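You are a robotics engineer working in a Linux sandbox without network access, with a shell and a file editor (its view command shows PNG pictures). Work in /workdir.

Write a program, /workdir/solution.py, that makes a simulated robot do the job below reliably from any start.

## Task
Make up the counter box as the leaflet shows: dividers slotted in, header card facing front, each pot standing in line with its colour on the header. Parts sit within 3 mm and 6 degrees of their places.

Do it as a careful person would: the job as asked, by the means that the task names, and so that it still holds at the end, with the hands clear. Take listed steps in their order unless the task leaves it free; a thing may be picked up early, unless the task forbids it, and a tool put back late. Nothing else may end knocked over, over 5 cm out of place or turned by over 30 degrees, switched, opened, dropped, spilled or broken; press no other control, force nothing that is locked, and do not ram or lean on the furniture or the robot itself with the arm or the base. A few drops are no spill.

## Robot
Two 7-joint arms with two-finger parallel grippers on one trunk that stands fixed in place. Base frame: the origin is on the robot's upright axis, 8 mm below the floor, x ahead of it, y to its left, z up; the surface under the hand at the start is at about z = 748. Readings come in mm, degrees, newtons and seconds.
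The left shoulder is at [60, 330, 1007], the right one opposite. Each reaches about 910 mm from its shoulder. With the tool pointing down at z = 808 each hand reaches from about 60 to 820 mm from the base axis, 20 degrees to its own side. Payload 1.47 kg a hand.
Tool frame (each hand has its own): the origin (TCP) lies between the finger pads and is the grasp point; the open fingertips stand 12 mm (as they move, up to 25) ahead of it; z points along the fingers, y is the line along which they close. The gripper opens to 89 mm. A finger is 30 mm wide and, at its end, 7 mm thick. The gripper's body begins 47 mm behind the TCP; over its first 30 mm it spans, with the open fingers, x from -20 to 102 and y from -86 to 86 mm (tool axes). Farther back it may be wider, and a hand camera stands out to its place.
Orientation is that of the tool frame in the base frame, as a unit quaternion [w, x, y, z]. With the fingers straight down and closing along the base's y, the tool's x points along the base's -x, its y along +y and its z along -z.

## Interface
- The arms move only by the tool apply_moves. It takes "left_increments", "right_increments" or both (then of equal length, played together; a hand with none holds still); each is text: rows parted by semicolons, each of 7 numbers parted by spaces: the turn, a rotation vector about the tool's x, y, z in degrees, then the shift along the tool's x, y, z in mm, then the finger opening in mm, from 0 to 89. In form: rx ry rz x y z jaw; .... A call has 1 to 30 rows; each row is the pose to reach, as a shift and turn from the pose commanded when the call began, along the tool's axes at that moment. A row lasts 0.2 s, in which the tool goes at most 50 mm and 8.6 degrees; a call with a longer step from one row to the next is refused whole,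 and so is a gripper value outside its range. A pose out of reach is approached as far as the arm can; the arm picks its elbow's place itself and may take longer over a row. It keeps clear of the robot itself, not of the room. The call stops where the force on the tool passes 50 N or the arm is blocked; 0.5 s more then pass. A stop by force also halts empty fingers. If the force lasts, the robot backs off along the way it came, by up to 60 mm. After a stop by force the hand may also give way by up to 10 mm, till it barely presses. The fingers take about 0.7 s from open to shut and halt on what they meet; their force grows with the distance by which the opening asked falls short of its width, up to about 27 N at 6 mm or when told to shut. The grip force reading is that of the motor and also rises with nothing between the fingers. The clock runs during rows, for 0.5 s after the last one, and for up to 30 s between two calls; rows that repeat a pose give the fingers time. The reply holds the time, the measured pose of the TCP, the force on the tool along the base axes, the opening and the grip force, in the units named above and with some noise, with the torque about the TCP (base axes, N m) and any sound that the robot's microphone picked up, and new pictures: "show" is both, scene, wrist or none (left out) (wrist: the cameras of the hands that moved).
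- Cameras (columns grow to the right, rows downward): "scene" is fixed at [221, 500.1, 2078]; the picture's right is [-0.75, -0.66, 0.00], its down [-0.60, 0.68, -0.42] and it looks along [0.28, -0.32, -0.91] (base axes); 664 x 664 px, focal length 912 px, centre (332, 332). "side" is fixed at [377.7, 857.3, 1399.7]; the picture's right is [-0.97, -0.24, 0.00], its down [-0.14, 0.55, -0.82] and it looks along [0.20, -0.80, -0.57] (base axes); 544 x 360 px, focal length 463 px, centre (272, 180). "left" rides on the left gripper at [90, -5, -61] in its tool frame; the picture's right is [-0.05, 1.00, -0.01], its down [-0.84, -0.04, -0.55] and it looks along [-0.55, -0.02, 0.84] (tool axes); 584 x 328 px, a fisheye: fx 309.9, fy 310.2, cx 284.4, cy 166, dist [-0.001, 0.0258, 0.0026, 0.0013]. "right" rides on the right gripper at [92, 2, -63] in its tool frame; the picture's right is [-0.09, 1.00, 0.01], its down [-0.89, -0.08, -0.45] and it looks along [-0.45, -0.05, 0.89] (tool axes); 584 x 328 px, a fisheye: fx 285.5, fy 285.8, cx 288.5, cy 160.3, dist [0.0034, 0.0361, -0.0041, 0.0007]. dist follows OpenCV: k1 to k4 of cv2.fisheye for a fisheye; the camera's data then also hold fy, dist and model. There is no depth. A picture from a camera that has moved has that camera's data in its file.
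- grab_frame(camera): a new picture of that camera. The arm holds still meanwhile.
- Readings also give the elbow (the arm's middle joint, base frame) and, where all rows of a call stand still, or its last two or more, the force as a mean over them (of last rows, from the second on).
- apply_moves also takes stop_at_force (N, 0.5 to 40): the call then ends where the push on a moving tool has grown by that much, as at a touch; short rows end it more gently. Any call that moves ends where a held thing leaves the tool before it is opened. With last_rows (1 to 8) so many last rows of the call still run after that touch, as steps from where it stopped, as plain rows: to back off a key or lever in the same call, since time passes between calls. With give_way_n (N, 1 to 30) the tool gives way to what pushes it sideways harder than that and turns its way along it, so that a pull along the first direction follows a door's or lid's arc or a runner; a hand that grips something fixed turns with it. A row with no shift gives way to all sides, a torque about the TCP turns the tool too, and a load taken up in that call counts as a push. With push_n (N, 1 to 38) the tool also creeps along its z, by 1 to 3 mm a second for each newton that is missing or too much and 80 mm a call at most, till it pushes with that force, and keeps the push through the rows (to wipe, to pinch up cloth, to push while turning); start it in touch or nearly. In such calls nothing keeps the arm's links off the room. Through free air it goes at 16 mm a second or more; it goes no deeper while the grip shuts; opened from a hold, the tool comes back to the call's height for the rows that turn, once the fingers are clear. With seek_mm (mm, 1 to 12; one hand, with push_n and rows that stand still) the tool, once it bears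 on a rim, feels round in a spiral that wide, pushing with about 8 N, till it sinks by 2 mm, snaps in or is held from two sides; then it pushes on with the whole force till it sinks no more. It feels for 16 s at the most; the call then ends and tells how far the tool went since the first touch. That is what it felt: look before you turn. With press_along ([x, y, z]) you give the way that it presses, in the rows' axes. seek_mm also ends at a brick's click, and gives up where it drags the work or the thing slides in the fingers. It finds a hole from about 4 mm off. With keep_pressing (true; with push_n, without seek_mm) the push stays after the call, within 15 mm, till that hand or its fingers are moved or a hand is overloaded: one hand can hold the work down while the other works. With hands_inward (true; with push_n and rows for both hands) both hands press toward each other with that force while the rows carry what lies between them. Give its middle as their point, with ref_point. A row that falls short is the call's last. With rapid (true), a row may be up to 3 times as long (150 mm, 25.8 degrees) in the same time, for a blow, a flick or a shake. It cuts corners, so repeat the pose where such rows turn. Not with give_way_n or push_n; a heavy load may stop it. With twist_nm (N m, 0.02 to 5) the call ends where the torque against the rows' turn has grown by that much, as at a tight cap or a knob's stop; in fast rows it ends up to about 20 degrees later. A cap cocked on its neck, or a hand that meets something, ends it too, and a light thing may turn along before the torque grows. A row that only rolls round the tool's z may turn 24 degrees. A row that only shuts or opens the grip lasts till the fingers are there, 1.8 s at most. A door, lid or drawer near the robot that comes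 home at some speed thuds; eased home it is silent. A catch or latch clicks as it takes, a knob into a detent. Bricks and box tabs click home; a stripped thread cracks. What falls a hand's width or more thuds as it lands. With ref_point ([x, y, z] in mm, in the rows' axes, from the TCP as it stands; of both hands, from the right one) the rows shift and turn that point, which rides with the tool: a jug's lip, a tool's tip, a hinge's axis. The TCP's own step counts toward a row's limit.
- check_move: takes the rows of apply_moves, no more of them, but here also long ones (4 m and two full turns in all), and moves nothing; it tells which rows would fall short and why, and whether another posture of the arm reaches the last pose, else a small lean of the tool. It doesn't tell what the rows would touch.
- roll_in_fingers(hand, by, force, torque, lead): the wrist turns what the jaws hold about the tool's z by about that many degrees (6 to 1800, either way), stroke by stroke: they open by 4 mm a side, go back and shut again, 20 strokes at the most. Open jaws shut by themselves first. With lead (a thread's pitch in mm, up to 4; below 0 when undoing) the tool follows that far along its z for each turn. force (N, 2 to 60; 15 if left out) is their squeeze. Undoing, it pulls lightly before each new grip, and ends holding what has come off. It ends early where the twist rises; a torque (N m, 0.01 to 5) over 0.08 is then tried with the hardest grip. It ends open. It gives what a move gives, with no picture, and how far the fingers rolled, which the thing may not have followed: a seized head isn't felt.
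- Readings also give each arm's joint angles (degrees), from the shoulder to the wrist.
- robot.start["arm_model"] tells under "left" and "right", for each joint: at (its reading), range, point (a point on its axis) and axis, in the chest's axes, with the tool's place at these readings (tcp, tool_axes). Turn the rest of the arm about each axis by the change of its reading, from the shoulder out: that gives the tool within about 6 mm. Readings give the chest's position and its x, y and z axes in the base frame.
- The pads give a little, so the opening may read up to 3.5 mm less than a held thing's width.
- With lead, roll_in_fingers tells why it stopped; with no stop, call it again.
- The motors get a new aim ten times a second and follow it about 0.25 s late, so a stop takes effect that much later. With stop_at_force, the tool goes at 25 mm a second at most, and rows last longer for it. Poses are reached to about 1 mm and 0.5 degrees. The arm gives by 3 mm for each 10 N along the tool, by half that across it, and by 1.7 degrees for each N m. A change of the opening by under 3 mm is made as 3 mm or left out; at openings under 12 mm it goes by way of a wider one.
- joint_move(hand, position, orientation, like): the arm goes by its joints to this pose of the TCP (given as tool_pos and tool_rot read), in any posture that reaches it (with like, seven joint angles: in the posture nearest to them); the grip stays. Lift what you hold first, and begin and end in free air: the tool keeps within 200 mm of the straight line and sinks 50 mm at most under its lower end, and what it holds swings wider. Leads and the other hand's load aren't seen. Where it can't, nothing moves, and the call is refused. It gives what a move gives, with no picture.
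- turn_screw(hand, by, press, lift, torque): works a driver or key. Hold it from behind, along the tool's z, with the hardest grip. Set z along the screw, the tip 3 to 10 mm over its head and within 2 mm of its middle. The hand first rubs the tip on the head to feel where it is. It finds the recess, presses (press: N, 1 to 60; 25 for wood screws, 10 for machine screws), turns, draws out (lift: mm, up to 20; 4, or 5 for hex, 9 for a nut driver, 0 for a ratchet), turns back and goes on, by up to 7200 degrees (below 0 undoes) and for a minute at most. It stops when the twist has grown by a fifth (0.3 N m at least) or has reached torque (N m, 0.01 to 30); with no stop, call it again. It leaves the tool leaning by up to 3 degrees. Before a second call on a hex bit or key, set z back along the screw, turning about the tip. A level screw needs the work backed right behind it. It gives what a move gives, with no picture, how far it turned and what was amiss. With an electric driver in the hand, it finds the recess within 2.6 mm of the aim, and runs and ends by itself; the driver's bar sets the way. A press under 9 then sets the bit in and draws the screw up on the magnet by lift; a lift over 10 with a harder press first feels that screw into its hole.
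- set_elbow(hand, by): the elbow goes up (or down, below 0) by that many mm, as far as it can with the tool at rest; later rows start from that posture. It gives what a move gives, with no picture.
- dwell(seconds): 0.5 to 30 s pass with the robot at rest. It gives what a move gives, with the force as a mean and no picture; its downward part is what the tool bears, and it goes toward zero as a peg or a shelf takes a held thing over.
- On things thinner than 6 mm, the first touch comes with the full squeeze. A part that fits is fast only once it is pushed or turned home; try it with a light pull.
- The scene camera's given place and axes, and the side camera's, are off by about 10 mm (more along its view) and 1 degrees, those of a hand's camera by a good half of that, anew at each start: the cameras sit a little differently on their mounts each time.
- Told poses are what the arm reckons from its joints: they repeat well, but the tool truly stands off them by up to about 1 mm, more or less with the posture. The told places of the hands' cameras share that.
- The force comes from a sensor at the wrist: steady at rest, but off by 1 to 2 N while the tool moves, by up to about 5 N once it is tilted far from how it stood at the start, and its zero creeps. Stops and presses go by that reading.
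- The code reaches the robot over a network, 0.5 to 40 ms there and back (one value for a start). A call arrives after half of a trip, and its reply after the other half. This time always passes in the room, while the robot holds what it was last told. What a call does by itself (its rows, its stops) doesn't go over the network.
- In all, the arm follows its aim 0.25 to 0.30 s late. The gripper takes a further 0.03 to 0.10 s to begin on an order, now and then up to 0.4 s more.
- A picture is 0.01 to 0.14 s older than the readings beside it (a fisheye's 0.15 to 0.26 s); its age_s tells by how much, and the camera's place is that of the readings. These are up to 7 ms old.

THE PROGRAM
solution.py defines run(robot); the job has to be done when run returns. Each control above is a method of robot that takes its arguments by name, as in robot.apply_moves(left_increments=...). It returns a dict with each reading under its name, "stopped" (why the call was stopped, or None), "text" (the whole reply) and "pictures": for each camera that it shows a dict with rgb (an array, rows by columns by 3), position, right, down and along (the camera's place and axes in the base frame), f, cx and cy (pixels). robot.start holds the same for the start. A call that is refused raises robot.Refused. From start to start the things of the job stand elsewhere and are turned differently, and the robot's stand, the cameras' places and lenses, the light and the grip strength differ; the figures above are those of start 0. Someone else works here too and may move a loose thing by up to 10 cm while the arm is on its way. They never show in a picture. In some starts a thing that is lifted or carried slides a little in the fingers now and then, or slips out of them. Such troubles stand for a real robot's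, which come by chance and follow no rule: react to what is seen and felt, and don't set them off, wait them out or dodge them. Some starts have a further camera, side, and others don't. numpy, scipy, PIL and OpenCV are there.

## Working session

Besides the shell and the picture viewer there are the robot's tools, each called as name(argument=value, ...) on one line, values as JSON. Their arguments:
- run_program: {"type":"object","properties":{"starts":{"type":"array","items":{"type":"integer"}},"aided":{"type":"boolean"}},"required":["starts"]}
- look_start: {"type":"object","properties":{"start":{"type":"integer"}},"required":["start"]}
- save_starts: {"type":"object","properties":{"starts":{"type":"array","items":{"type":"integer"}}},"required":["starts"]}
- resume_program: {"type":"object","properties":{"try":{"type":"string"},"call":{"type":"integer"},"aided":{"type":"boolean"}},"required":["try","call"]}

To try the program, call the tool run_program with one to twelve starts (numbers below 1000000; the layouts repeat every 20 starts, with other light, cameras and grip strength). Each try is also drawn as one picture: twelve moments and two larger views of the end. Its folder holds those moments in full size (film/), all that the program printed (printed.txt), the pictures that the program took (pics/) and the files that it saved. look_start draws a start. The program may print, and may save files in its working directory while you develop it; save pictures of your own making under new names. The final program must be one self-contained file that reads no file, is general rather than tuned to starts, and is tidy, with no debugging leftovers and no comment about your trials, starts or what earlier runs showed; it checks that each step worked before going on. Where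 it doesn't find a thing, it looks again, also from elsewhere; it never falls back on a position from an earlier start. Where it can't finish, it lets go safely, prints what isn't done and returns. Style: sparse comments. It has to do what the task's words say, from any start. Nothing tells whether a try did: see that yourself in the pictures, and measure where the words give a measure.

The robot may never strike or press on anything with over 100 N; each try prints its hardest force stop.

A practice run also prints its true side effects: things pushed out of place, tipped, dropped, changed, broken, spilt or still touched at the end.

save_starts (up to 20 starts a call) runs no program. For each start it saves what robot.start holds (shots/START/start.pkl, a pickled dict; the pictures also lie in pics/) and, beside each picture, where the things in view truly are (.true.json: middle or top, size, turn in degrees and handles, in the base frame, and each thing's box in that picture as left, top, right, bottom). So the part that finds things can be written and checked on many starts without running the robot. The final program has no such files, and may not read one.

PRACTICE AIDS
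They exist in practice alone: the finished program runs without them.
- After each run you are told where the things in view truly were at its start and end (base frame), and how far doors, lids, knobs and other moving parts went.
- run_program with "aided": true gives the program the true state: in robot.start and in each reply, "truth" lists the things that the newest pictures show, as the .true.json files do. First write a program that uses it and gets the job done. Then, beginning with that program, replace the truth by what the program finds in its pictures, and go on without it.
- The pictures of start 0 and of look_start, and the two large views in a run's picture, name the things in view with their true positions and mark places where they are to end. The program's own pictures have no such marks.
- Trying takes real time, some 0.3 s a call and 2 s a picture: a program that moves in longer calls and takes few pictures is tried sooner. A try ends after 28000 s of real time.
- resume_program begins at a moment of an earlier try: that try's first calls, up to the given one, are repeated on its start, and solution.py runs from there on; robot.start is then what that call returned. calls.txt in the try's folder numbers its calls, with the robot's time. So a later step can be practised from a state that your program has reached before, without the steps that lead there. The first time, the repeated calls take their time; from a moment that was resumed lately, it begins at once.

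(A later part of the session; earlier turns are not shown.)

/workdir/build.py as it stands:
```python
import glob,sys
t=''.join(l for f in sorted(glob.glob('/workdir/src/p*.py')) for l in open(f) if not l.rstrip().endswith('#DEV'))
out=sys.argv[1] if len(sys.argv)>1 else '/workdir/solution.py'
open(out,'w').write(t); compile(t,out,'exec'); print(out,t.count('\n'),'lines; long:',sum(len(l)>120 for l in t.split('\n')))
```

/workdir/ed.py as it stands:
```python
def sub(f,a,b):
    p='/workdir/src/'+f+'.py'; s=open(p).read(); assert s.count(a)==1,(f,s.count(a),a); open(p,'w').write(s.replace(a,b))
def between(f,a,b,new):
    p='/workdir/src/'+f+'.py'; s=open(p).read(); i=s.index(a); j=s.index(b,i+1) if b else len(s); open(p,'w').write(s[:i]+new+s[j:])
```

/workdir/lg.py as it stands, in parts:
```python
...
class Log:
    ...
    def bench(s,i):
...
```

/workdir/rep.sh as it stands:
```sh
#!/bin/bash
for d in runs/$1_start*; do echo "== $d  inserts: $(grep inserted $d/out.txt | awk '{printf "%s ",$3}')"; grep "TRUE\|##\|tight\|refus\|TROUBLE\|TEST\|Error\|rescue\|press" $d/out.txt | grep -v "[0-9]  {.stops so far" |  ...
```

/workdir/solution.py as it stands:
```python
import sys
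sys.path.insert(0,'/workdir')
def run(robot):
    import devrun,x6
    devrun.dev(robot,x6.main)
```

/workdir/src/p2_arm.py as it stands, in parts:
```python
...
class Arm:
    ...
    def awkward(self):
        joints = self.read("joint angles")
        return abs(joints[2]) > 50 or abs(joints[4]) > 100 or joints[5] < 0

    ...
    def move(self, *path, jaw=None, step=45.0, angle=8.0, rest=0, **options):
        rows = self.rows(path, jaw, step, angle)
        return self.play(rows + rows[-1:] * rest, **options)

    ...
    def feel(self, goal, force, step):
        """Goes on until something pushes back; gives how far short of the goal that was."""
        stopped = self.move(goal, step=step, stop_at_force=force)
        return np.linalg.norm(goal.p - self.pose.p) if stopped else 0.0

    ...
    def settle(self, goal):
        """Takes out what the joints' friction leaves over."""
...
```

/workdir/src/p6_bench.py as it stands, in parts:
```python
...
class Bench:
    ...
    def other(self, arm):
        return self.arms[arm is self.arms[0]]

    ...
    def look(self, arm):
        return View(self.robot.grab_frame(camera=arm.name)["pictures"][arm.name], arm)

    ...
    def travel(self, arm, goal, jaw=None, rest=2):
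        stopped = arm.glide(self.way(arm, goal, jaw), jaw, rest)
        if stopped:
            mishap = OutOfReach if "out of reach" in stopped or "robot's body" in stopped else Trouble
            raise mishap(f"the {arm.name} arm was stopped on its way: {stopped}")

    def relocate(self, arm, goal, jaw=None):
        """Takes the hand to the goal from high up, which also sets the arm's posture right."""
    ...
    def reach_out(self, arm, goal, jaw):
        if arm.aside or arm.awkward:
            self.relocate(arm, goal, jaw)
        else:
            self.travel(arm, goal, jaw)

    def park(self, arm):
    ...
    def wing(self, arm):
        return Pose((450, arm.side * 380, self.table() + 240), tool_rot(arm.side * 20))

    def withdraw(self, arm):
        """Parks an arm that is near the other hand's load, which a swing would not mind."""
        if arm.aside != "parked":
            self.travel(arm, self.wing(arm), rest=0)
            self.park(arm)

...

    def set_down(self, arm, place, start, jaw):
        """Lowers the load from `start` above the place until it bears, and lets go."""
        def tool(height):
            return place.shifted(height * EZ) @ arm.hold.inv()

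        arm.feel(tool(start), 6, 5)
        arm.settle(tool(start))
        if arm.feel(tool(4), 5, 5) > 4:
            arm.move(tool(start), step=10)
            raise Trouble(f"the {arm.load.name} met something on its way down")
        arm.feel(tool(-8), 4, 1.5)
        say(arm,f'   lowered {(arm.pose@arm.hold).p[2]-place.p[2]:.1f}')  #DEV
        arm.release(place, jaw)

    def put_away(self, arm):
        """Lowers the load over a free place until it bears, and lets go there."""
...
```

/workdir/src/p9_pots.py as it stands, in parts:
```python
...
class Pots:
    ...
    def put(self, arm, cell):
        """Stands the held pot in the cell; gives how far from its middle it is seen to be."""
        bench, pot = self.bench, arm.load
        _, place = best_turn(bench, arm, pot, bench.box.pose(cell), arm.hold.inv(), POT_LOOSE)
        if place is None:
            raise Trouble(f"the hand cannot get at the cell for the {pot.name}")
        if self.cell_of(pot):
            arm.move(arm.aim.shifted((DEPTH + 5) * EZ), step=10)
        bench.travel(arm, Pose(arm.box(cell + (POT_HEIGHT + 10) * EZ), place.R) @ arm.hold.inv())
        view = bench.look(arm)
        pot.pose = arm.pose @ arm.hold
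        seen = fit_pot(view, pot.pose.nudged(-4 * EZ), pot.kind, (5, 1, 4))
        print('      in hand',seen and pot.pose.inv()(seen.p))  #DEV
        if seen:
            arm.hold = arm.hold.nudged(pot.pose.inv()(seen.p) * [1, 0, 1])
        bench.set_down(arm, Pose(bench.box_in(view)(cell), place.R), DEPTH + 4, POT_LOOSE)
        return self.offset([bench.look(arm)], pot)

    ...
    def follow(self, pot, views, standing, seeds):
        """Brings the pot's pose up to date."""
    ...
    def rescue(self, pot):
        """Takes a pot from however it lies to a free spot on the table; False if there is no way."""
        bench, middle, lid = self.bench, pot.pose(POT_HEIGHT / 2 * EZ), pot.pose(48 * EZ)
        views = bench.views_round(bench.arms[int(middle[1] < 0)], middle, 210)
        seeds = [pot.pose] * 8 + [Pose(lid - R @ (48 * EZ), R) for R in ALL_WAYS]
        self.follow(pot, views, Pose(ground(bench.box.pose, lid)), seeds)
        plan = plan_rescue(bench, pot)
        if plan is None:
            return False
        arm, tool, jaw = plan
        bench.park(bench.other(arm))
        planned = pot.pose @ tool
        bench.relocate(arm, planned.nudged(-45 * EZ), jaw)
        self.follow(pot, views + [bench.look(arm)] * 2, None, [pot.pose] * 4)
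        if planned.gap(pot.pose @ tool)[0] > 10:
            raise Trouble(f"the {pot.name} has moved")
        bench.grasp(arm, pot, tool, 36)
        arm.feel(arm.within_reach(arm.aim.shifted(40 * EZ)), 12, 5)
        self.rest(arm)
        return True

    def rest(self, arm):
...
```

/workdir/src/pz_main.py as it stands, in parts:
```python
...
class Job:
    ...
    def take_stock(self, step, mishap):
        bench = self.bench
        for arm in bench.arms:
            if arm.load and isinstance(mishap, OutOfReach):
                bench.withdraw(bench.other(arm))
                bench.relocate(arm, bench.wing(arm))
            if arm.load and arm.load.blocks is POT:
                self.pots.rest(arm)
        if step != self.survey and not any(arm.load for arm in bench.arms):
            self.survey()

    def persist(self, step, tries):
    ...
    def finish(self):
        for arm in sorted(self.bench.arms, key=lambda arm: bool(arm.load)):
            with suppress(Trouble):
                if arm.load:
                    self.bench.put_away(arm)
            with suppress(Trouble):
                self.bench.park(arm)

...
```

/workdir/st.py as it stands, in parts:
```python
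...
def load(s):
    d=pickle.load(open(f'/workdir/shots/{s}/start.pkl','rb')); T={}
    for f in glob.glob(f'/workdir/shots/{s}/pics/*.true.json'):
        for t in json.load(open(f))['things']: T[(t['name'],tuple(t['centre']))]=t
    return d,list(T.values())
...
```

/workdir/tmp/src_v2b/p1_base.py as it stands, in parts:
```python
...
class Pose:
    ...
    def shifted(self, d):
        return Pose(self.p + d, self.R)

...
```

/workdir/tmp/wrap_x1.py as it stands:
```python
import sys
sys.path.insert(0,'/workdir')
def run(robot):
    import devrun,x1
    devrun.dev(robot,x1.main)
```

```bash
cd /workdir && grep -n "TROUBLE\|rescue\|rested\|swing refused\|  pot \|TEST" runs/038_start329/out.txt | cut -c1-260 | head -60; sed -n 1,100p src/p7_plan.py
```

```text
98:  pot right gold pot [26.5 53. ]
101:TEST drop gold pot 11 14
102:TROUBLE test drop
117:  pot left green pot [26.5  0. ]
127:  pot left red pot [ 26.5 106. ]
130:TEST drop red pot 5 14
131:TROUBLE test drop
148:  pot right red pot [ 26.5 106. ]
158:  pot right purple pot [  26.5 -106. ]
161:TEST drop purple pot 3 17
162:TROUBLE test drop
181:  pot left gold pot [26.5 53. ]
191:  pot left blue pot [ 26.5 -53. ]
201:  pot left green pot [-26.5   0. ]
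204:TEST drop green pot 5 22
205:TROUBLE test drop
277:  pot right blue pot [-26.5 -53. ]
287:  pot right gold pot [-26.5  53. ]
297:  pot left purple pot [  26.5 -106. ]
300:TEST drop purple pot 15 22
301:TROUBLE test drop
327:   rescue plan purple pot [725. -91. 767.] axis [-0.41  0.91  0.02] right 13.5 slant -90 jaw 46 tips [ 9. -0.  8.] z [-0.01  0.02 -1.  ] rest 1.0
328:   pic 136 rescue r call 594 t 854.1 [17, 60, 0, 46, 1, 72, 82]
329:   rested -0.0 [ 448. -126. 1029.] r t 870.2 F [-0.7, 0.0, -0.5] gap 36.0 slack 209 [16, 24, 11, 117, -7, 38, 33] stopped in row 7 (right hand): the force on the tool changed by as muc
335:   rescue plan purple pot [ 496. -104.  764.] axis [-1.   -0.02 -0.  ] left 3.7 slant 60 jaw 58 tips [ 8.  0. 26.] z [ 0.5   0.   -0.86] rest 0.6
336:   pic 140 rescue l call 622 t 901.3 [74, 28, -25, 115, -32, 23, -96]
337:   rested -1.3 [365. 182. 911.] l t 918.1 F [0.2, 0.2, 0.8] gap 37.2 slack 295 [18, 27, 9, 128, 99, 48, -153] stopped in row 7 (left hand): the force on the tool changed by as much
338:  pot left purple pot [  26.5 -106. ]
343:TROUBLE the left arm was stopped on its way: left hand out of reach, approached as far as the arm can
345:   swing refused
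347:TROUBLE the left arm was stopped on its way: left hand out of reach, approached as far as the arm can
349:   swing refused
351:TROUBLE the left arm was stopped on its way: left hand out of reach, approached as far as the arm can
353:   swing refused
355:TROUBLE the left arm was stopped on its way: left hand out of reach, approached as far as the arm can
357:   swing refused
359:TROUBLE the left arm was stopped on its way: left hand out of reach, approached as far as the arm can


# ---------------------------------------------------------------- grips

POT_JAW, POT_LOOSE, POT_WIDE = 50, 44, 58
HOVER, POKE_GAP = 50.0, 8.0
EASY_GRIP, WRISTS_APART = 6.5, 200.0
HALF_IN = 26.0            # a card this far above its seat stands by itself


def tipped(point, angle):
    """A turn about the x axis through `point`."""
    return Pose(point) @ Pose(R=turn(angle * EX)) @ Pose(-np.asarray(point, float))


def cheapest(options, extra):
    """The best of (cost, choice) options; `extra` tells the costs that are slow to work out."""
    best = (np.inf, None)
    for cost, choice in sorted(options, key=lambda option: option[0]):
        if cost >= best[0]:
            break
        best = min(best, (cost + extra(choice), choice), key=lambda option: option[0])
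    return best


@dataclass
class CardGrip:
    """How to take a card. One that stands far off is hooked by its top and tipped forward with its rack."""
    arm: Arm
    kind: Kind
    tool: Pose
    flip: Pose
    tip: float = 0.0
    hook: float = 0.0

    @property
    def jaw(self):
        return 28 if self.hook else 20

    def poses(self, card):
        """Ready, round the card, gripping it, and with the card drawn out."""
        towards = np.sign(card.inv()(self.arm.shoulder)[1])
        round_it = card @ tipped(self.kind.height * EZ, -towards * self.hook)
        round_it = round_it.nudged(towards * self.hook / 5 * EY)
        held = card @ tipped((0, towards * self.kind.rack[1], -RACK_FLOOR), -towards * self.tip)
        return [pose @ self.tool for pose in (round_it.nudged(45 * EZ), round_it, held, held.nudged(24 * EZ))]


def pinch_tool(x, depth, side, lean):
    """Fingers on the faces of a card whose edge is the x axis; their lower corner is `depth` below it."""
    R = tool_rot(side, lean)
    return Pose((x, 0, 15 * abs(np.sin(np.radians(lean))) - depth) - tip_depth(3) * R[:, 2], R)


def card_tool(kind, offset, side, lean):
    return pinch_tool(offset, kind.pinch, side, lean).shifted(kind.height * EZ)


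def plan_card(bench, card, seat):
    """The easiest grip with which one arm both takes the card and puts it in its seat."""
    kind, options = card.kind, []
    offsets = (-23, -20) if kind is SHORT else range(-100, 101, 20)
    for arm, side, offset, lean, flip in itertools.product(bench.arms, (0, 180), offsets, range(0, 41, 5), kind.flips):
        tool = card_tool(kind, offset * (-1 if side else 1), side, lean)
        seated = arm.box @ seat @ flip @ tool
        cost = (arm.strain(seated, seated.shifted((DEPTH + HOVER) * EZ))
                + abs(offset - 10 * (kind is not SHORT)) / 45 + abs(lean - 15) / 15)
        for tip in (0,) if kind is SHORT else (0, 12, 18, 24):
            for hook in range(tip, 49, 6) if tip else (0,):
                grip = CardGrip(arm, kind, tool, flip, tip, hook)
                strain = arm.strain(*grip.poses(card.pose)[1:]) if cost < np.inf else cost
                if strain < np.inf:
                    options.append((cost + strain + 2 * bool(tip) + tip / 20 + hook / 20, grip))
                    if arm.slack(grip.poses(card.pose)[1]) > 25:
                        break

    def crowding(grip):
        seated = bench.box.pose @ seat @ grip.flip @ grip.tool
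        return max(bench.crowding(grip.poses(card.pose)[:3], grip.jaw, card), bench.crowding([seated], 14, card))

    best = cheapest(options, crowding)
    if best[1] is None:
        raise Trouble(f"no hand can get at the {kind.name}")
    g=best[1]; print('   plan',kind.name,g.arm.name,round(best[0],1),'off',g.tool(tip_depth(3)*EZ)[0].round(),'lean',np.degrees(np.arcsin(g.tool.R[0,2])).round(),'tip',g.tip,g.hook,[round(g.arm.slack(p)) for p in g.poses(card.pose)])  #DEV
    return best[1]


def plan_seat(bench, arm, card, seat, tool, lift=0.0):
    """Cost and way round for bringing a card that is held like this to within `lift` of its seat."""
    def seated(box, way, height=lift):
        return (box @ way @ tool).shifted(height * EZ)

    if abs(tool.R[1, 1]) < 0.9 or tool.R[2, 2] > -0.6 or abs(tool(tip_depth(3) * EZ)[0]) > card.kind.length / 2 - 7:
        return np.inf, None
    ways = [seat @ flip for flip in card.kind.flips]
    return cheapest([(arm.strain(seated(arm.box, way), seated(arm.box, way, DEPTH + 10)), way) for way in ways],
                    lambda way: bench.crowding([seated(bench.box.pose, way)], 14, card))


@lru_cache(maxsize=None)
```

```bash
cd /workdir && python - <<'E'
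from ed import sub
sub('p9_pots','''        self.follow(pot, views + [bench.look(arm)] * 2, None, [pot.pose] * 4)
''','''        with suppress(Trouble):
            self.follow(pot, views + [bench.look(arm)] * 2, None, [pot.pose] * 4)
''')
sub('p2_arm','abs(joints[4]) > 100','abs(joints[4]) > 70')
sub('p6_bench','''        if arm.aside or arm.awkward:
            self.relocate(arm, goal, jaw)
        else:
            self.travel(arm, goal, jaw)
''','''        if not arm.aside and not arm.awkward:
            self.travel(arm, goal, jaw)
        if arm.aside or arm.awkward:
            self.relocate(arm, goal, jaw)
''')
sub('pz_main','''        for arm in bench.arms:
            if arm.load and isinstance(mishap, OutOfReach):
                bench.withdraw(bench.other(arm))
                bench.relocate(arm, bench.wing(arm))
            if arm.load and arm.load.blocks is POT:
                self.pots.rest(arm)
''','''        for arm in bench.arms:
            if arm.load and isinstance(mishap, OutOfReach):
                bench.withdraw(bench.other(arm))
                bench.relocate(arm, bench.wing(arm))
                if arm.awkward and arm.load.blocks is POT:
                    bench.put_away(arm)
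            if arm.load and arm.load.blocks is POT:
                self.pots.rest(arm)
''')
sub('p6_bench','''    def set_down(self, arm, place, start, jaw):
        """Lowers the load from `start` above the place until it bears, and lets go."""
        def tool(height):
            return place.shifted(height * EZ) @ arm.hold.inv()

        arm.feel(tool(start), 6, 5)
        arm.settle(tool(start))
        if arm.feel(tool(4), 5, 5) > 4:
            arm.move(tool(start), step=10)
''','''    def set_down(self, arm, place, jaw):
        """Lowers the load to a place in the box until it bears, and lets go."""
        def tool(height):
            return place.shifted(height * EZ) @ arm.hold.inv()

        above = tool(DEPTH + 4)
        arm.feel(above, 6, 5)
        arm.settle(above)
        if arm.feel(tool(4), 5, 5) > 4:
            arm.move(above, step=10)
''')
sub('p9_pots','place.R), DEPTH + 4, POT_LOOSE)','place.R), POT_LOOSE)')
E
python build.py && cp solution.py tmp/final_v3.py && cp -r src tmp/src_v3
# how often would j5 exceed 70 in natural runs
grep -h -o "\[[-0-9]*, [-0-9]*, [-0-9]*, [-0-9]*, [-0-9]*, [-0-9]*, [-0-9]*\]" runs/035_start*/out.txt | python -c "
import sys,numpy as np
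a=np.array([eval(l) for l in sys.stdin]); print(len(a),(abs(a[:,4])>70).sum(),(abs(a[:,4])>100).sum(),(abs(a[:,2])>50).sum(),(a[:,5]<0).sum())"
cat score.py | head -60
```

```text
/workdir/solution.py 2559 lines; long: 0
1168 10 1 32 69
import numpy as np,re,sys
def judge(T):
    """errors of the true end state against the layout that the dividers give"""
    S=sorted([np.array(t['centre']) for t in T if 'short' in t['name']],key=lambda c:-c[1]); L=[t for t in T if 'long' in t['name']]
    if len(S)!=4 or not L: return 'incomplete'
    S=np.array(S); o=S.mean(0); ey=(S[0]-S[3])*3+(S[1]-S[2]); ey[2]=0; ey/=np.linalg.norm(ey); ex=np.array([ey[1],-ey[0],0]); R=np.array([ex,ey,[0,0,1]])
    z=np.median([*S[:,2],L[0]['centre'][2]]); o[2]=z
    out={}
    def add(k,t,place,extra=0):
        d=R@(np.array(t['centre'])-o)-place; out.setdefault(k,[]).append((float(np.linalg.norm(d)),t.get('tilt',0)))
    for t in T:
        n=t['name']; l=R@(np.array(t['centre'])-o)
        if 'long' in n: add('long',t,[0,0,0])
        elif 'short' in n: add('short',t,[0,min((-79.5,-26.5,26.5,79.5),key=lambda y:abs(y-l[1])),0])
        elif 'head' in n: add('head',t,[60,0,43.5])
        elif 'pot' in n: add('pot',t,[26.5*np.sign(l[0]),(2-['red','gold','green','blue','purple'].index(n.split()[0]))*53,10])
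    ok=len(out.get('pot',[]))==10 and 'head' in out and all(d<3 and a<6 for v in out.values() for d,a in v)
    return ('GOOD ' if ok else 'BAD ')+' '.join(f"{k} {max(d for d,a in v):.1f}"+(f"/{max(a for d,a in v)}deg" if max(a for d,a in v) else '') for k,v in out.items())+f" pots {len(out.get('pot',[]))}"
if __name__=='__main__':
    for line in sys.stdin:
        T=[dict(name=m[0].strip(),centre=[float(v) for v in m[1].split(',')]) for m in re.findall(r'([a-z ]+) middle \[([^\]]*)\]',line)]
        if T: print(judge(T))
```

```bash
cd /workdir && cp tmp/wrap_x1.py solution.py
```

```text
(no output)
```

run_program(starts=[328,329,333,334,335,336], aided=true)

```text
start 328: the program ran to its end; ended at 1481 s after 1021 calls; force stops 0; side effects: none; picture: runs/042_start328/film.png
truly, at the start (base frame, mm): long divider middle [762.0, -84.0, 771.0], turned 84.0 degrees; short divider middle [742.0, -258.0, 771.0], turned 171.0 degrees; short divider middle [736.0, -294.0, 771.0], turned -8.0 degrees; short divider middle [731.0, -329.0, 771.0], turned 171.0 degrees; short divider middle [726.0, -365.0, 771.0], turned 171.0 degrees; header card middle [823.0, 199.0, 815.0], turned -99.0 degrees; red bolt pot middle [671.0, 258.0, 775.0], turned -95.0 degrees; red bolt pot middle [635.0, -235.0, 775.0], turned -55.0 degrees; gold bolt pot middle [484.0, -118.0, 775.0], turned -38.0 degrees; gold bolt pot middle [470.0, 182.0, 775.0], turned -12.0 degrees; green bolt pot middle [565.0, 200.0, 775.0], turned 83.0 degrees; green bolt pot middle [742.0, 240.0, 775.0], turned 96.0 degrees; blue bolt pot middle [606.0, -322.0, 775.0], turned 143.0 degrees; blue bolt pot middle [670.0, 177.0, 775.0], turned 169.0 degrees; purple bolt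 pot middle [747.0, 118.0, 775.0], turned -158.0 degrees; purple bolt pot middle [482.0, -295.0, 775.0], turned -95.0 degrees
truly, at the end (base frame, mm): long divider middle [616.0, -29.0, 772.0], turned 85.0 degrees; short divider middle [623.0, 51.0, 772.0], turned 175.0 degrees; short divider middle [618.0, -2.0, 772.0], turned -5.0 degrees; short divider middle [613.0, -55.0, 772.0], turned 175.0 degrees; short divider middle [609.0, -107.0, 772.0], turned 175.0 degrees; header card middle [675.0, -34.0, 816.0], turned -95.0 degrees; red bolt pot middle [599.0, 80.0, 782.0], turned -146.0 degrees; red bolt pot middle [652.0, 74.0, 782.0], turned -40.0 degrees; gold bolt pot middle [647.0, 22.0, 782.0], turned 32.0 degrees; gold bolt pot middle [594.0, 26.0, 782.0], turned 160.0 degrees; green bolt pot middle [643.0, -31.0, 782.0], turned 82.0 degrees; green bolt pot middle [590.0, -27.0, 782.0], turned 90.0 degrees; blue bolt pot middle [584.0, -78.0, 782.0], turned 56.0 degrees; blue bolt pot middle [637.0, -84.0, 782.0], turned 109.0 degrees; purple bolt pot middle [632.0, -136.0, 782.0], turned 142.0 degrees; purple bolt pot middle [579.0, -132.0, 782.0], turned 144.0 degrees
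END ok GOOD long 0.8 short 0.5 head 0.8 pot 1.3 pots 10

start 329: the program ran to its end; ended at 1414 s after 959 calls; force stops 0; side effects: none; picture: runs/042_start329/film.png
truly, at the start (base frame, mm): long divider middle [748.0, 0.0, 772.0], turned 100.0 degrees; short divider middle [771.0, -226.0, 772.0], turned -179.0 degrees; short divider middle [772.0, -262.0, 772.0], turned -178.0 degrees; short divider middle [773.0, -298.0, 772.0], turned -178.0 degrees; short divider middle [775.0, -334.0, 772.0], turned -178.0 degrees; header card middle [784.0, 182.0, 816.0], turned -80.0 degrees; red bolt pot middle [622.0, 265.0, 776.0], turned -63.0 degrees; red bolt pot middle [679.0, -225.0, 776.0], turned -27.0 degrees; gold bolt pot middle [483.0, -234.0, 776.0], turned -30.0 degrees; gold bolt pot middle [488.0, 138.0, 776.0], turned -7.0 degrees; green bolt pot middle [491.0, 28.0, 776.0], turned 96.0 degrees; green bolt pot middle [713.0, 287.0, 776.0], turned 52.0 degrees; blue bolt pot middle [660.0, -359.0, 776.0], turned 170.0 degrees; blue bolt pot middle [589.0, 206.0, 776.0], turned -166.0 degrees; purple bolt pot middle [682.0, 213.0, 776.0], turned -150.0 degrees; purple bolt pot middle [466.0, -293.0, 776.0], turned -97.0 degrees
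truly, at the end (base frame, mm): long divider middle [622.0, -33.0, 773.0], turned 93.0 degrees; short divider middle [617.0, 46.0, 773.0], turned -177.0 degrees; short divider middle [620.0, -7.0, 773.0], turned -177.0 degrees; short divider middle [623.0, -60.0, 773.0], turned -177.0 degrees; short divider middle [626.0, -113.0, 773.0], turned -177.0 degrees; header card middle [682.0, -30.0, 817.0], turned -87.0 degrees; red bolt pot middle [589.0, 71.0, 783.0], turned 131.0 degrees; red bolt pot middle [642.0, 73.0, 783.0], turned 3.0 degrees; gold bolt pot middle [592.0, 18.0, 783.0], turned 161.0 degrees; gold bolt pot middle [646.0, 22.0, 783.0], turned -67.0 degrees; green bolt pot middle [648.0, -31.0, 783.0], turned 96.0 degrees; green bolt pot middle [596.0, -34.0, 783.0], turned 52.0 degrees; blue bolt pot middle [652.0, -84.0, 783.0], turned 93.0 degrees; blue bolt pot middle [598.0, -88.0, 783.0], turned 137.0 degrees; purple bolt pot middle [601.0, -141.0, 783.0], turned -123.0 degrees; purple bolt pot middle [654.0, -138.0, 783.0], turned -131.0 degrees
END ok GOOD long 0.7 short 0.1 head 0.8 pot 1.5 pots 10

start 333: the program ran to its end; ended at 1167 s after 826 calls; force stops 0; side effects: none; picture: runs/042_start333/film.png
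truly, at the start (base frame, mm): long divider middle [754.0, -152.0, 765.0], turned 93.0 degrees; short divider middle [727.0, -391.0, 765.0], turned 173.0 degrees; short divider middle [723.0, -426.0, 765.0], turned 173.0 degrees; short divider middle [718.0, -462.0, 765.0], turned 173.0 degrees; short divider middle [714.0, -498.0, 765.0], turned 173.0 degrees; header card middle [887.0, 28.0, 809.0], turned -100.0 degrees; red bolt pot middle [678.0, 170.0, 769.0], turned -176.0 degrees; red bolt pot middle [618.0, -349.0, 769.0], turned -61.0 degrees; gold bolt pot middle [472.0, -301.0, 769.0], turned -37.0 degrees; gold bolt pot middle [497.0, 42.0, 769.0], turned 50.0 degrees; green bolt pot middle [592.0, 107.0, 769.0], turned 77.0 degrees; green bolt pot middle [810.0, 129.0, 769.0], turned 127.0 degrees; blue bolt pot middle [611.0, -436.0, 769.0], turned 168.0 degrees; blue bolt pot middle [662.0, 108.0, 769.0], turned -174.0 degrees; purple bolt pot middle [745.0, 64.0, 769.0], turned -176.0 degrees; purple bolt pot middle [547.0, -414.0, 769.0], turned -152.0 degrees
truly, at the end (base frame, mm): long divider middle [624.0, -129.0, 766.0], turned 82.0 degrees; short divider middle [635.0, -51.0, 766.0], turned 172.0 degrees; short divider middle [627.0, -104.0, 766.0], turned 172.0 degrees; short divider middle [620.0, -156.0, 766.0], turned 172.0 degrees; short divider middle [613.0, -208.0, 766.0], turned 172.0 degrees; header card middle [684.0, -139.0, 810.0], turned -98.0 degrees; red bolt pot middle [664.0, -29.0, 776.0], turned 169.0 degrees; red bolt pot middle [613.0, -21.0, 776.0], turned -106.0 degrees; gold bolt pot middle [658.0, -81.0, 776.0], turned -63.0 degrees; gold bolt pot middle [605.0, -73.0, 776.0], turned 72.0 degrees; green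 bolt pot middle [650.0, -135.0, 776.0], turned 143.0 degrees; green bolt pot middle [598.0, -126.0, 776.0], turned 127.0 degrees; blue bolt pot middle [643.0, -187.0, 776.0], turned 77.0 degrees; blue bolt pot middle [590.0, -179.0, 776.0], turned -149.0 degrees; purple bolt pot middle [584.0, -231.0, 776.0], turned 138.0 degrees; purple bolt pot middle [637.0, -240.0, 776.0], turned 161.0 degrees
END ok GOOD long 0.8 short 0.6/1deg head 1.4 pot 2.3 pots 10

start 334: the program ran to its end; ended at 1367 s after 929 calls; force stops 0; side effects: none; picture: runs/042_start334/film.png
truly, at the start (base frame, mm): long divider middle [776.0, -254.0, 770.0], turned 91.0 degrees; short divider middle [729.0, -451.0, 770.0], turned 158.0 degrees; short divider middle [715.0, -484.0, 770.0], turned 158.0 degrees; short divider middle [702.0, -518.0, 770.0], turned 158.0 degrees; short divider middle [688.0, -551.0, 770.0], turned 158.0 degrees; header card middle [871.0, -54.0, 814.0], turned -100.0 degrees; red bolt pot middle [711.0, 99.0, 774.0], turned -71.0 degrees; red bolt pot middle [609.0, -401.0, 774.0], turned -60.0 degrees; gold bolt pot middle [477.0, -348.0, 774.0], turned -36.0 degrees; gold bolt pot middle [646.0, 61.0, 774.0], turned 15.0 degrees; green bolt pot middle [557.0, -17.0, 774.0], turned -26.0 degrees; green bolt pot middle [781.0, 42.0, 774.0], turned 118.0 degrees; blue bolt pot middle [611.0, -492.0, 774.0], turned 117.0 degrees; blue bolt pot middle [682.0, 18.0, 774.0], turned 52.0 degrees; purple bolt pot middle [751.0, -23.0, 774.0], turned 130.0 degrees; purple bolt pot middle [470.0, -484.0, 774.0], turned -174.0 degrees
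truly, at the end (base frame, mm): long divider middle [627.0, -205.0, 771.0], turned 78.0 degrees; short divider middle [643.0, -127.0, 771.0], turned 168.0 degrees; short divider middle [632.0, -180.0, 771.0], turned 168.0 degrees; short divider middle [621.0, -232.0, 771.0], turned 168.0 degrees; short divider middle [610.0, -283.0, 771.0], turned 168.0 degrees; header card middle [686.0, -217.0, 815.0], turned -102.0 degrees; red bolt pot middle [674.0, -106.0, 781.0], turned -86.0 degrees; red bolt pot middle [623.0, -95.0, 781.0], turned -56.0 degrees; gold bolt pot middle [611.0, -148.0, 781.0], turned 146.0 degrees; gold bolt pot middle [664.0, -160.0, 781.0], turned 76.0 degrees; green bolt pot middle [653.0, -210.0, 781.0], turned -171.0 degrees; green bolt pot middle [600.0, -201.0, 781.0], turned -150.0 degrees; blue bolt pot middle [642.0, -263.0, 781.0], turned 162.0 degrees; blue bolt pot middle [589.0, -252.0, 781.0], turned 15.0 degrees; purple bolt pot middle [632.0, -315.0, 781.0], turned 175.0 degrees; purple bolt pot middle [579.0, -304.0, 781.0], turned -21.0 degrees
END ok GOOD long 0.7 short 0.7 head 1.3 pot 1.5 pots 10

start 335: the program ran to its end; ended at 1219 s after 876 calls; force stops 0; side effects: none; picture: runs/042_start335/film.png
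truly, at the start (base frame, mm): long divider middle [739.0, -31.0, 769.0], turned 85.0 degrees; short divider middle [746.0, -227.0, 769.0], turned 177.0 degrees; short divider middle [744.0, -262.0, 769.0], turned 177.0 degrees; short divider middle [742.0, -298.0, 769.0], turned 177.0 degrees; short divider middle [740.0, -334.0, 769.0], turned 177.0 degrees; header card middle [845.0, 159.0, 812.0], turned -95.0 degrees; red bolt pot middle [662.0, 254.0, 773.0], turned -110.0 degrees; red bolt pot middle [631.0, -222.0, 773.0], turned 113.0 degrees; gold bolt pot middle [473.0, -211.0, 773.0], turned -15.0 degrees; gold bolt pot middle [585.0, 260.0, 773.0], turned 12.0 degrees; green bolt pot middle [514.0, 115.0, 773.0], turned 55.0 degrees; green bolt pot middle [759.0, 299.0, 773.0], turned 89.0 degrees; blue bolt pot middle [625.0, -312.0, 773.0], turned -54.0 degrees; blue bolt pot middle [558.0, 211.0, 773.0], turned 174.0 degrees; purple bolt pot middle [738.0, 171.0, 773.0], turned -168.0 degrees; purple bolt pot middle [554.0, -245.0, 773.0], turned -145.0 degrees
truly, at the end (base frame, mm): long divider middle [624.0, -23.0, 770.0], turned 87.0 degrees; short divider middle [628.0, 56.0, 770.0], turned 177.0 degrees; short divider middle [625.0, 4.0, 770.0], turned 177.0 degrees; short divider middle [622.0, -50.0, 770.0], turned 177.0 degrees; short divider middle [618.0, -103.0, 770.0], turned 177.0 degrees; header card middle [685.0, -26.0, 813.0], turned -93.0 degrees; red bolt pot middle [656.0, 82.0, 780.0], turned -170.0 degrees; red bolt pot middle [605.0, 85.0, 780.0], turned 84.0 degrees; gold bolt pot middle [653.0, 28.0, 780.0], turned -12.0 degrees; gold bolt pot middle [600.0, 31.0, 780.0], turned 123.0 degrees; green bolt pot middle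 [651.0, -25.0, 780.0], turned 137.0 degrees; green bolt pot middle [597.0, -20.0, 780.0], turned 29.0 degrees; blue bolt pot middle [648.0, -77.0, 780.0], turned -54.0 degrees; blue bolt pot middle [594.0, -74.0, 780.0], turned 173.0 degrees; purple bolt pot middle [644.0, -130.0, 780.0], turned 133.0 degrees; purple bolt pot middle [591.0, -128.0, 780.0], turned -95.0 degrees
END ok GOOD long 0.8 short 0.8 head 2.2 pot 1.8 pots 10

start 336: the program ran to its end; ended at 1505 s after 1007 calls; force stops 1, the hardest at 73 N; side effects: none; picture: runs/042_start336/film.png
truly, at the start (base frame, mm): long divider middle [754.0, -114.0, 766.0], turned 80.0 degrees; short divider middle [737.0, -349.0, 766.0], turned 166.0 degrees; short divider middle [728.0, -383.0, 766.0], turned 166.0 degrees; short divider middle [719.0, -418.0, 766.0], turned 166.0 degrees; short divider middle [711.0, -453.0, 766.0], turned 166.0 degrees; header card middle [821.0, 109.0, 809.0], turned -94.0 degrees; red bolt pot middle [682.0, 155.0, 770.0], turned -87.0 degrees; red bolt pot middle [610.0, -312.0, 770.0], turned -47.0 degrees; gold bolt pot middle [555.0, -305.0, 770.0], turned -24.0 degrees; gold bolt pot middle [499.0, 49.0, 770.0], turned 6.0 degrees; green bolt pot middle [468.0, 1.0, 770.0], turned -8.0 degrees; green bolt pot middle [708.0, 229.0, 770.0], turned 32.0 degrees; blue bolt pot middle [614.0, -402.0, 770.0], turned 94.0 degrees; blue bolt pot middle [618.0, 115.0, 770.0], turned 171.0 degrees; purple bolt pot middle [732.0, 95.0, 770.0], turned -178.0 degrees; purple bolt pot middle [432.0, -360.0, 770.0], turned -140.0 degrees
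truly, at the end (base frame, mm): long divider middle [636.0, -107.0, 772.0], turned 84.0 degrees; short divider middle [644.0, -28.0, 772.0], turned 174.0 degrees; short divider middle [639.0, -81.0, 772.0], turned 174.0 degrees; short divider middle [633.0, -133.0, 772.0], turned 174.0 degrees; short divider middle [627.0, -186.0, 772.0], turned 174.0 degrees; header card middle [691.0, -112.0, 821.0], turned -96.0 degrees; red bolt pot middle [667.0, -1.0, 784.0], turned -54.0 degrees; red bolt pot middle [616.0, 4.0, 779.0], turned 145.0 degrees; gold bolt pot middle [612.0, -56.0, 780.0], turned -34.0 degrees; gold bolt pot middle [662.0, -51.0, 784.0], turned -15.0 degrees; green bolt pot middle [655.0, -108.0, 784.0], turned -69.0 degrees; green bolt pot middle [604.0, -102.0, 779.0], turned 58.0 degrees; blue bolt pot middle [596.0, -158.0, 779.0], turned -81.0 degrees; blue bolt pot middle [650.0, -160.0, 784.0], turned 110.0 degrees; purple bolt pot middle [590.0, -209.0, 779.0], turned 146.0 degrees; purple bolt pot middle [643.0, -212.0, 784.0], turned -80.0 degrees
END ok BAD long 0.2/5deg short 0.5/5deg head 7.2/6deg pot 8.7/5deg pots 10
```

```bash
cd /workdir && ./rep.sh 042 200 | sed -n '/start336/,$p'; ls runs/042_start336 runs/042_start336/film
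```

```text
== runs/042_start336  inserts: 22.2 -0.0 0.8 0.0 0.0 0.3 0.4 
TRUE new long divider [ 620. -104.  840.] yaw 84.0 tilt 1 [821.0, 859.0] in box [-0.  0. 50.]
TRUE hold long divider [ 2.6 -0.1  2. ] tilt 7
pressed -0.2 r t 253.4 F [0.1, -0.2, 0.5] gap 0.0 slack 152 [11, 30, 3, 103, -2, 46, 23] row 5 (right hand): the force on the tool changed by as muc
TEST drop gold pot 3 18
TROUBLE test drop
TRUE new gold [ 558. -305.  770.] yaw -24.0 tilt 0 [741.0, 799.0] in box [ -39. -206.  -20.]
TEST drop gold pot 16 16
TROUBLE test drop
TEST drop blue pot 5 17
TROUBLE test drop
TRUE new blue [ 578. -431.  760.] yaw 133.0 tilt 89 [732.0, 787.0] in box [  -5. -329.  -30.]
TEST drop green pot 7 22
TROUBLE test drop
TRUE new green [693. 197. 770.] yaw 36.0 tilt 0 [741.0, 799.0] in box [ 39. 308. -20.]
TEST drop red pot 4 20
TROUBLE test drop
TRUE new red [ 669. -331.  760.] yaw 149.0 tilt 89 [740.0, 780.0] in box [  74. -220.  -30.]
rescue plan blue pot [ 578. -432.  758.] axis [-0.74 -0.66  0.09] right 4.3 slant 60 jaw 58 tips [ 8.  0. 26.] z [ 0.34  0.25 -0.91] rest 1.5
pic 129 rescue r call 582 t 811.2 [-43, 17, 27, 131, 33, 22, 88]
## call 590 828.5 row 5 (right hand): the held thing left the tool
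TROUBLE the blue pot slipped out of the fingers
TRUE new blue [448. -28. 760.] yaw -2.0 tilt 89 [732.0, 787.0] in box [-180.   57.  -30.]
swing refused [-26.4, 9.7, 21.1, 124.1, 68.3, 58.6, -123.8] [ 12.  20.   0. 110.   0.  60.   9.] it found no way there; nothing moved
rescue plan blue pot [448. -27. 759.] axis [ 0.   -0.99  0.11] left 2.3 slant 60 jaw 58 tips [ 8.  0. 26.] z [ 0.07  0.4  -0.91] rest 0.4
pic 145 rescue l call 652 t 920.9 [62, 37, -13, 91, -10, 68, -32]
TRUE new blue [446. -32. 770.] yaw -44.0 tilt 0 [741.0, 799.0] in box [-181.   52.  -20.]
rescue plan red pot [ 669. -331.  759.] axis [0.49 0.86 0.13] right 5.5 slant 60 jaw 58 tips [ 1. -0. 30.] z [-0.02 -0.43 -0.9 ] rest 1.4
pic 152 rescue r call 700 t 994.0 [26, 43, -21, 84, -12, 60, -39]
TRUE new red [452.  18. 770.] yaw -169.0 tilt 0 [741.0, 799.0] in box [-181.  103.  -20.]
TRUE new long divider [ 589. -100.  804.] yaw 84.0 tilt 57 [793.0, 816.0] in box [-31.   1.  14.]
TRUE new short divider [598. -22. 805.] yaw 173.0 tilt 56 [749.0, 861.0] in box [-31.  79.  15.]
TRUE new short divider [592. -74. 805.] yaw 174.0 tilt 56 [749.0, 861.0] in box [-31.  27.  15.]
TRUE new short divider [ 586. -127.  805.] yaw 174.0 tilt 56 [749.0, 861.0] in box [-31. -26.  15.]
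TRUE new short divider [ 580. -180.  805.] yaw 174.0 tilt 56 [749.0, 861.0] in box [-31. -80.  15.]
TRUE new header card [586. -99. 878.] yaw -96.0 tilt 58 [843.0, 913.0] in box [-34.   2.  88.]
TRUE new red [603.   6. 826.] yaw -68.0 tilt 57 [788.0, 864.0] in box [-29. 108.  36.]
TRUE new red [575.   9. 783.] yaw 131.0 tilt 56 [745.0, 820.0] in box [-57. 108.  -7.]
TRUE new gold [569. -47. 783.] yaw -49.0 tilt 56 [745.0, 820.0] in box [-57.  51.  -7.]
TRUE new gold [598. -45. 826.] yaw -22.0 tilt 57 [792.0, 860.0] in box [-29.  57.  36.]
TRUE new green [ 591. -101.  826.] yaw -81.0 tilt 57 [789.0, 863.0] in box [-29.   0.  36.]
TRUE new green [563. -95. 783.] yaw 68.0 tilt 56 [745.0, 820.0] in box [-58.   3.  -7.]
TRUE new blue [ 557. -150.  783.] yaw -91.0 tilt 56 [749.0, 817.0] in box [-57. -52.  -7.]
TRUE new blue [ 586. -153.  826.] yaw 99.0 tilt 57 [789.0, 863.0] in box [-28. -52.  36.]
TRUE new purple [ 551. -204.  783.] yaw 131.0 tilt 56 [745.0, 820.0] in box [ -57. -107.   -7.]
TRUE new purple [ 580. -205.  826.] yaw -87.0 tilt 57 [791.0, 862.0] in box [ -28. -104.   36.]
TRUE new long divider [ 633. -105.  772.] yaw 84.0 tilt 5 [753.0, 791.0] in box [ 13.   1. -18.]
TRUE new short divider [642. -27. 772.] yaw 173.0 tilt 5 [748.0, 796.0] in box [ 13.  79. -18.]
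TRUE new short divider [636. -79. 772.] yaw 174.0 tilt 5 [748.0, 796.0] in box [ 13.  27. -18.]
TRUE new short divider [ 630. -132.  772.] yaw 174.0 tilt 5 [748.0, 796.0] in box [ 13. -26. -18.]
TRUE new short divider [ 624. -185.  772.] yaw 174.0 tilt 5 [748.0, 796.0] in box [ 13. -80. -18.]
TRUE new header card [ 688. -111.  821.] yaw -96.0 tilt 7 [759.0, 883.0] in box [68.  1. 31.]
TRUE new red [668.  -1. 784.] yaw -55.0 tilt 5 [753.0, 816.0] in box [ 36. 108.  -6.]
TRUE new red [612.   5. 779.] yaw 144.0 tilt 5 [748.0, 810.0] in box [-20. 108. -11.]
TRUE new gold [613. -52. 780.] yaw -35.0 tilt 5 [749.0, 811.0] in box [-13.  51. -10.]
TRUE new gold [660. -52. 784.] yaw -15.0 tilt 5 [753.0, 815.0] in box [34. 57. -6.]
TRUE new green [ 653. -108.  784.] yaw -69.0 tilt 5 [753.0, 815.0] in box [33.  0. -6.]
TRUE new green [ 606. -103.  780.] yaw 58.0 tilt 5 [748.0, 811.0] in box [-14.  -0. -10.]
TRUE new blue [ 593. -157.  779.] yaw -82.0 tilt 5 [748.0, 810.0] in box [-21. -55. -11.]
TRUE new blue [ 650. -160.  784.] yaw 110.0 tilt 5 [753.0, 815.0] in box [ 36. -52.  -6.]
TRUE new purple [ 590. -209.  779.] yaw 143.0 tilt 5 [748.0, 811.0] in box [ -18. -107.  -11.]
TRUE new purple [ 642. -211.  784.] yaw -81.0 tilt 5 [753.0, 815.0] in box [  34. -103.   -6.]
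TROUBLE the gold pot is not seen standing in its cell
rescue plan gold pot [614. -55. 785.] axis [-0.18  0.13  0.97] right 3.3 slant 15 jaw 58 tips [-0. -2. 42.] z [ 0.35  0.06 -0.93] rest 0.4
pic 188 rescue r call 873 t 1256.5 [17, 20, 11, 115, -24, 25, 0]
TROUBLE the fingers missed the gold pot
TRUE new long divider [ 636. -107.  772.] yaw 83.0 tilt 5 [753.0, 791.0] in box [ 16.  -1. -18.]
TRUE new short divider [646. -28. 772.] yaw 173.0 tilt 5 [748.0, 796.0] in box [ 17.  79. -18.]
TRUE new short divider [639. -81. 772.] yaw 173.0 tilt 5 [748.0, 796.0] in box [ 16.  25. -18.]
TRUE new short divider [ 633. -133.  772.] yaw 173.0 tilt 5 [748.0, 796.0] in box [ 16. -27. -18.]
TRUE new header card [ 691. -112.  821.] yaw -97.0 tilt 7 [759.0, 883.0] in box [71.  0. 31.]
TRUE new red [615.   5. 779.] yaw 144.0 tilt 5 [748.0, 810.0] in box [-17. 108. -11.]
TRUE new gold [622. -59. 780.] yaw -36.0 tilt 5 [749.0, 812.0] in box [ -3.  45. -10.]
TRUE new long divider [ 637. -107.  776.] yaw 83.0 tilt 1 [756.0, 795.0] in box [ 17.  -1. -14.]
TRUE new short divider [646. -28. 776.] yaw 173.0 tilt 1 [755.0, 796.0] in box [ 17.  79. -14.]
TRUE new short divider [640. -81. 776.] yaw 173.0 tilt 1 [755.0, 796.0] in box [ 17.  25. -14.]
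TRUE new short divider [ 634. -133.  776.] yaw 173.0 tilt 1 [755.0, 796.0] in box [ 17. -27. -14.]
TRUE new short divider [ 628. -186.  775.] yaw 173.0 tilt 1 [755.0, 796.0] in box [ 17. -80. -15.]
TRUE new header card [ 695. -113.  820.] yaw -97.0 tilt 3 [757.0, 883.0] in box [75. -0. 30.]
TRUE new red [672.  -2. 786.] yaw -55.0 tilt 1 [757.0, 816.0] in box [ 40. 108.  -4.]
TRUE new red [616.   4. 785.] yaw 145.0 tilt 1 [755.0, 815.0] in box [-16. 107.  -5.]
TRUE new gold [623. -59. 785.] yaw -35.0 tilt 1 [756.0, 815.0] in box [-2. 45. -5.]
TRUE new gold [663. -51. 786.] yaw -16.0 tilt 1 [757.0, 816.0] in box [37. 58. -4.]
TRUE new green [ 657. -109.  786.] yaw -69.0 tilt 1 [756.0, 816.0] in box [37. -0. -4.]
TRUE new green [ 610. -103.  785.] yaw 58.0 tilt 1 [755.0, 815.0] in box [-10.   0.  -5.]
TRUE new blue [ 597. -158.  785.] yaw -82.0 tilt 1 [755.0, 814.0] in box [-17. -56.  -5.]
TRUE new blue [ 653. -160.  786.] yaw 109.0 tilt 1 [756.0, 816.0] in box [ 39. -52.  -4.]
TRUE new purple [ 593. -209.  785.] yaw 143.0 tilt 1 [755.0, 814.0] in box [ -15. -107.   -5.]
TRUE new purple [ 645. -212.  786.] yaw -81.0 tilt 1 [756.0, 815.0] in box [  37. -104.   -4.]
## call 1003 1499.7 row 4 (right hand): the force on the tool passed its limit at 73 N (the readings are from after the stop)
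TROUBLE the right arm was stopped on its way: row 4 (right hand): the force on the tool passed its limit at 73 N (the readings are from after the stop)
if not any(map(self.rescue, astray or left)) and not any(map(self.make_room, astray or left)):
return any(map(self.rescue, sorted(near, key=distance)))
File "/workdir/src/p9_pots.py", line 146, in rescue
runs/042_start336:
calls.txt
film
film.png
log.pkl
out.txt
pics
printed.txt
solution.py

runs/042_start336/film:
00_0s.png
01_48s.png
02_103s.png
03_163s.png
04_253s.png
05_395s.png
06_549s.png
07_713s.png
08_882s.png
09_1089s.png
10_1342s.png
11_1505s.png
```

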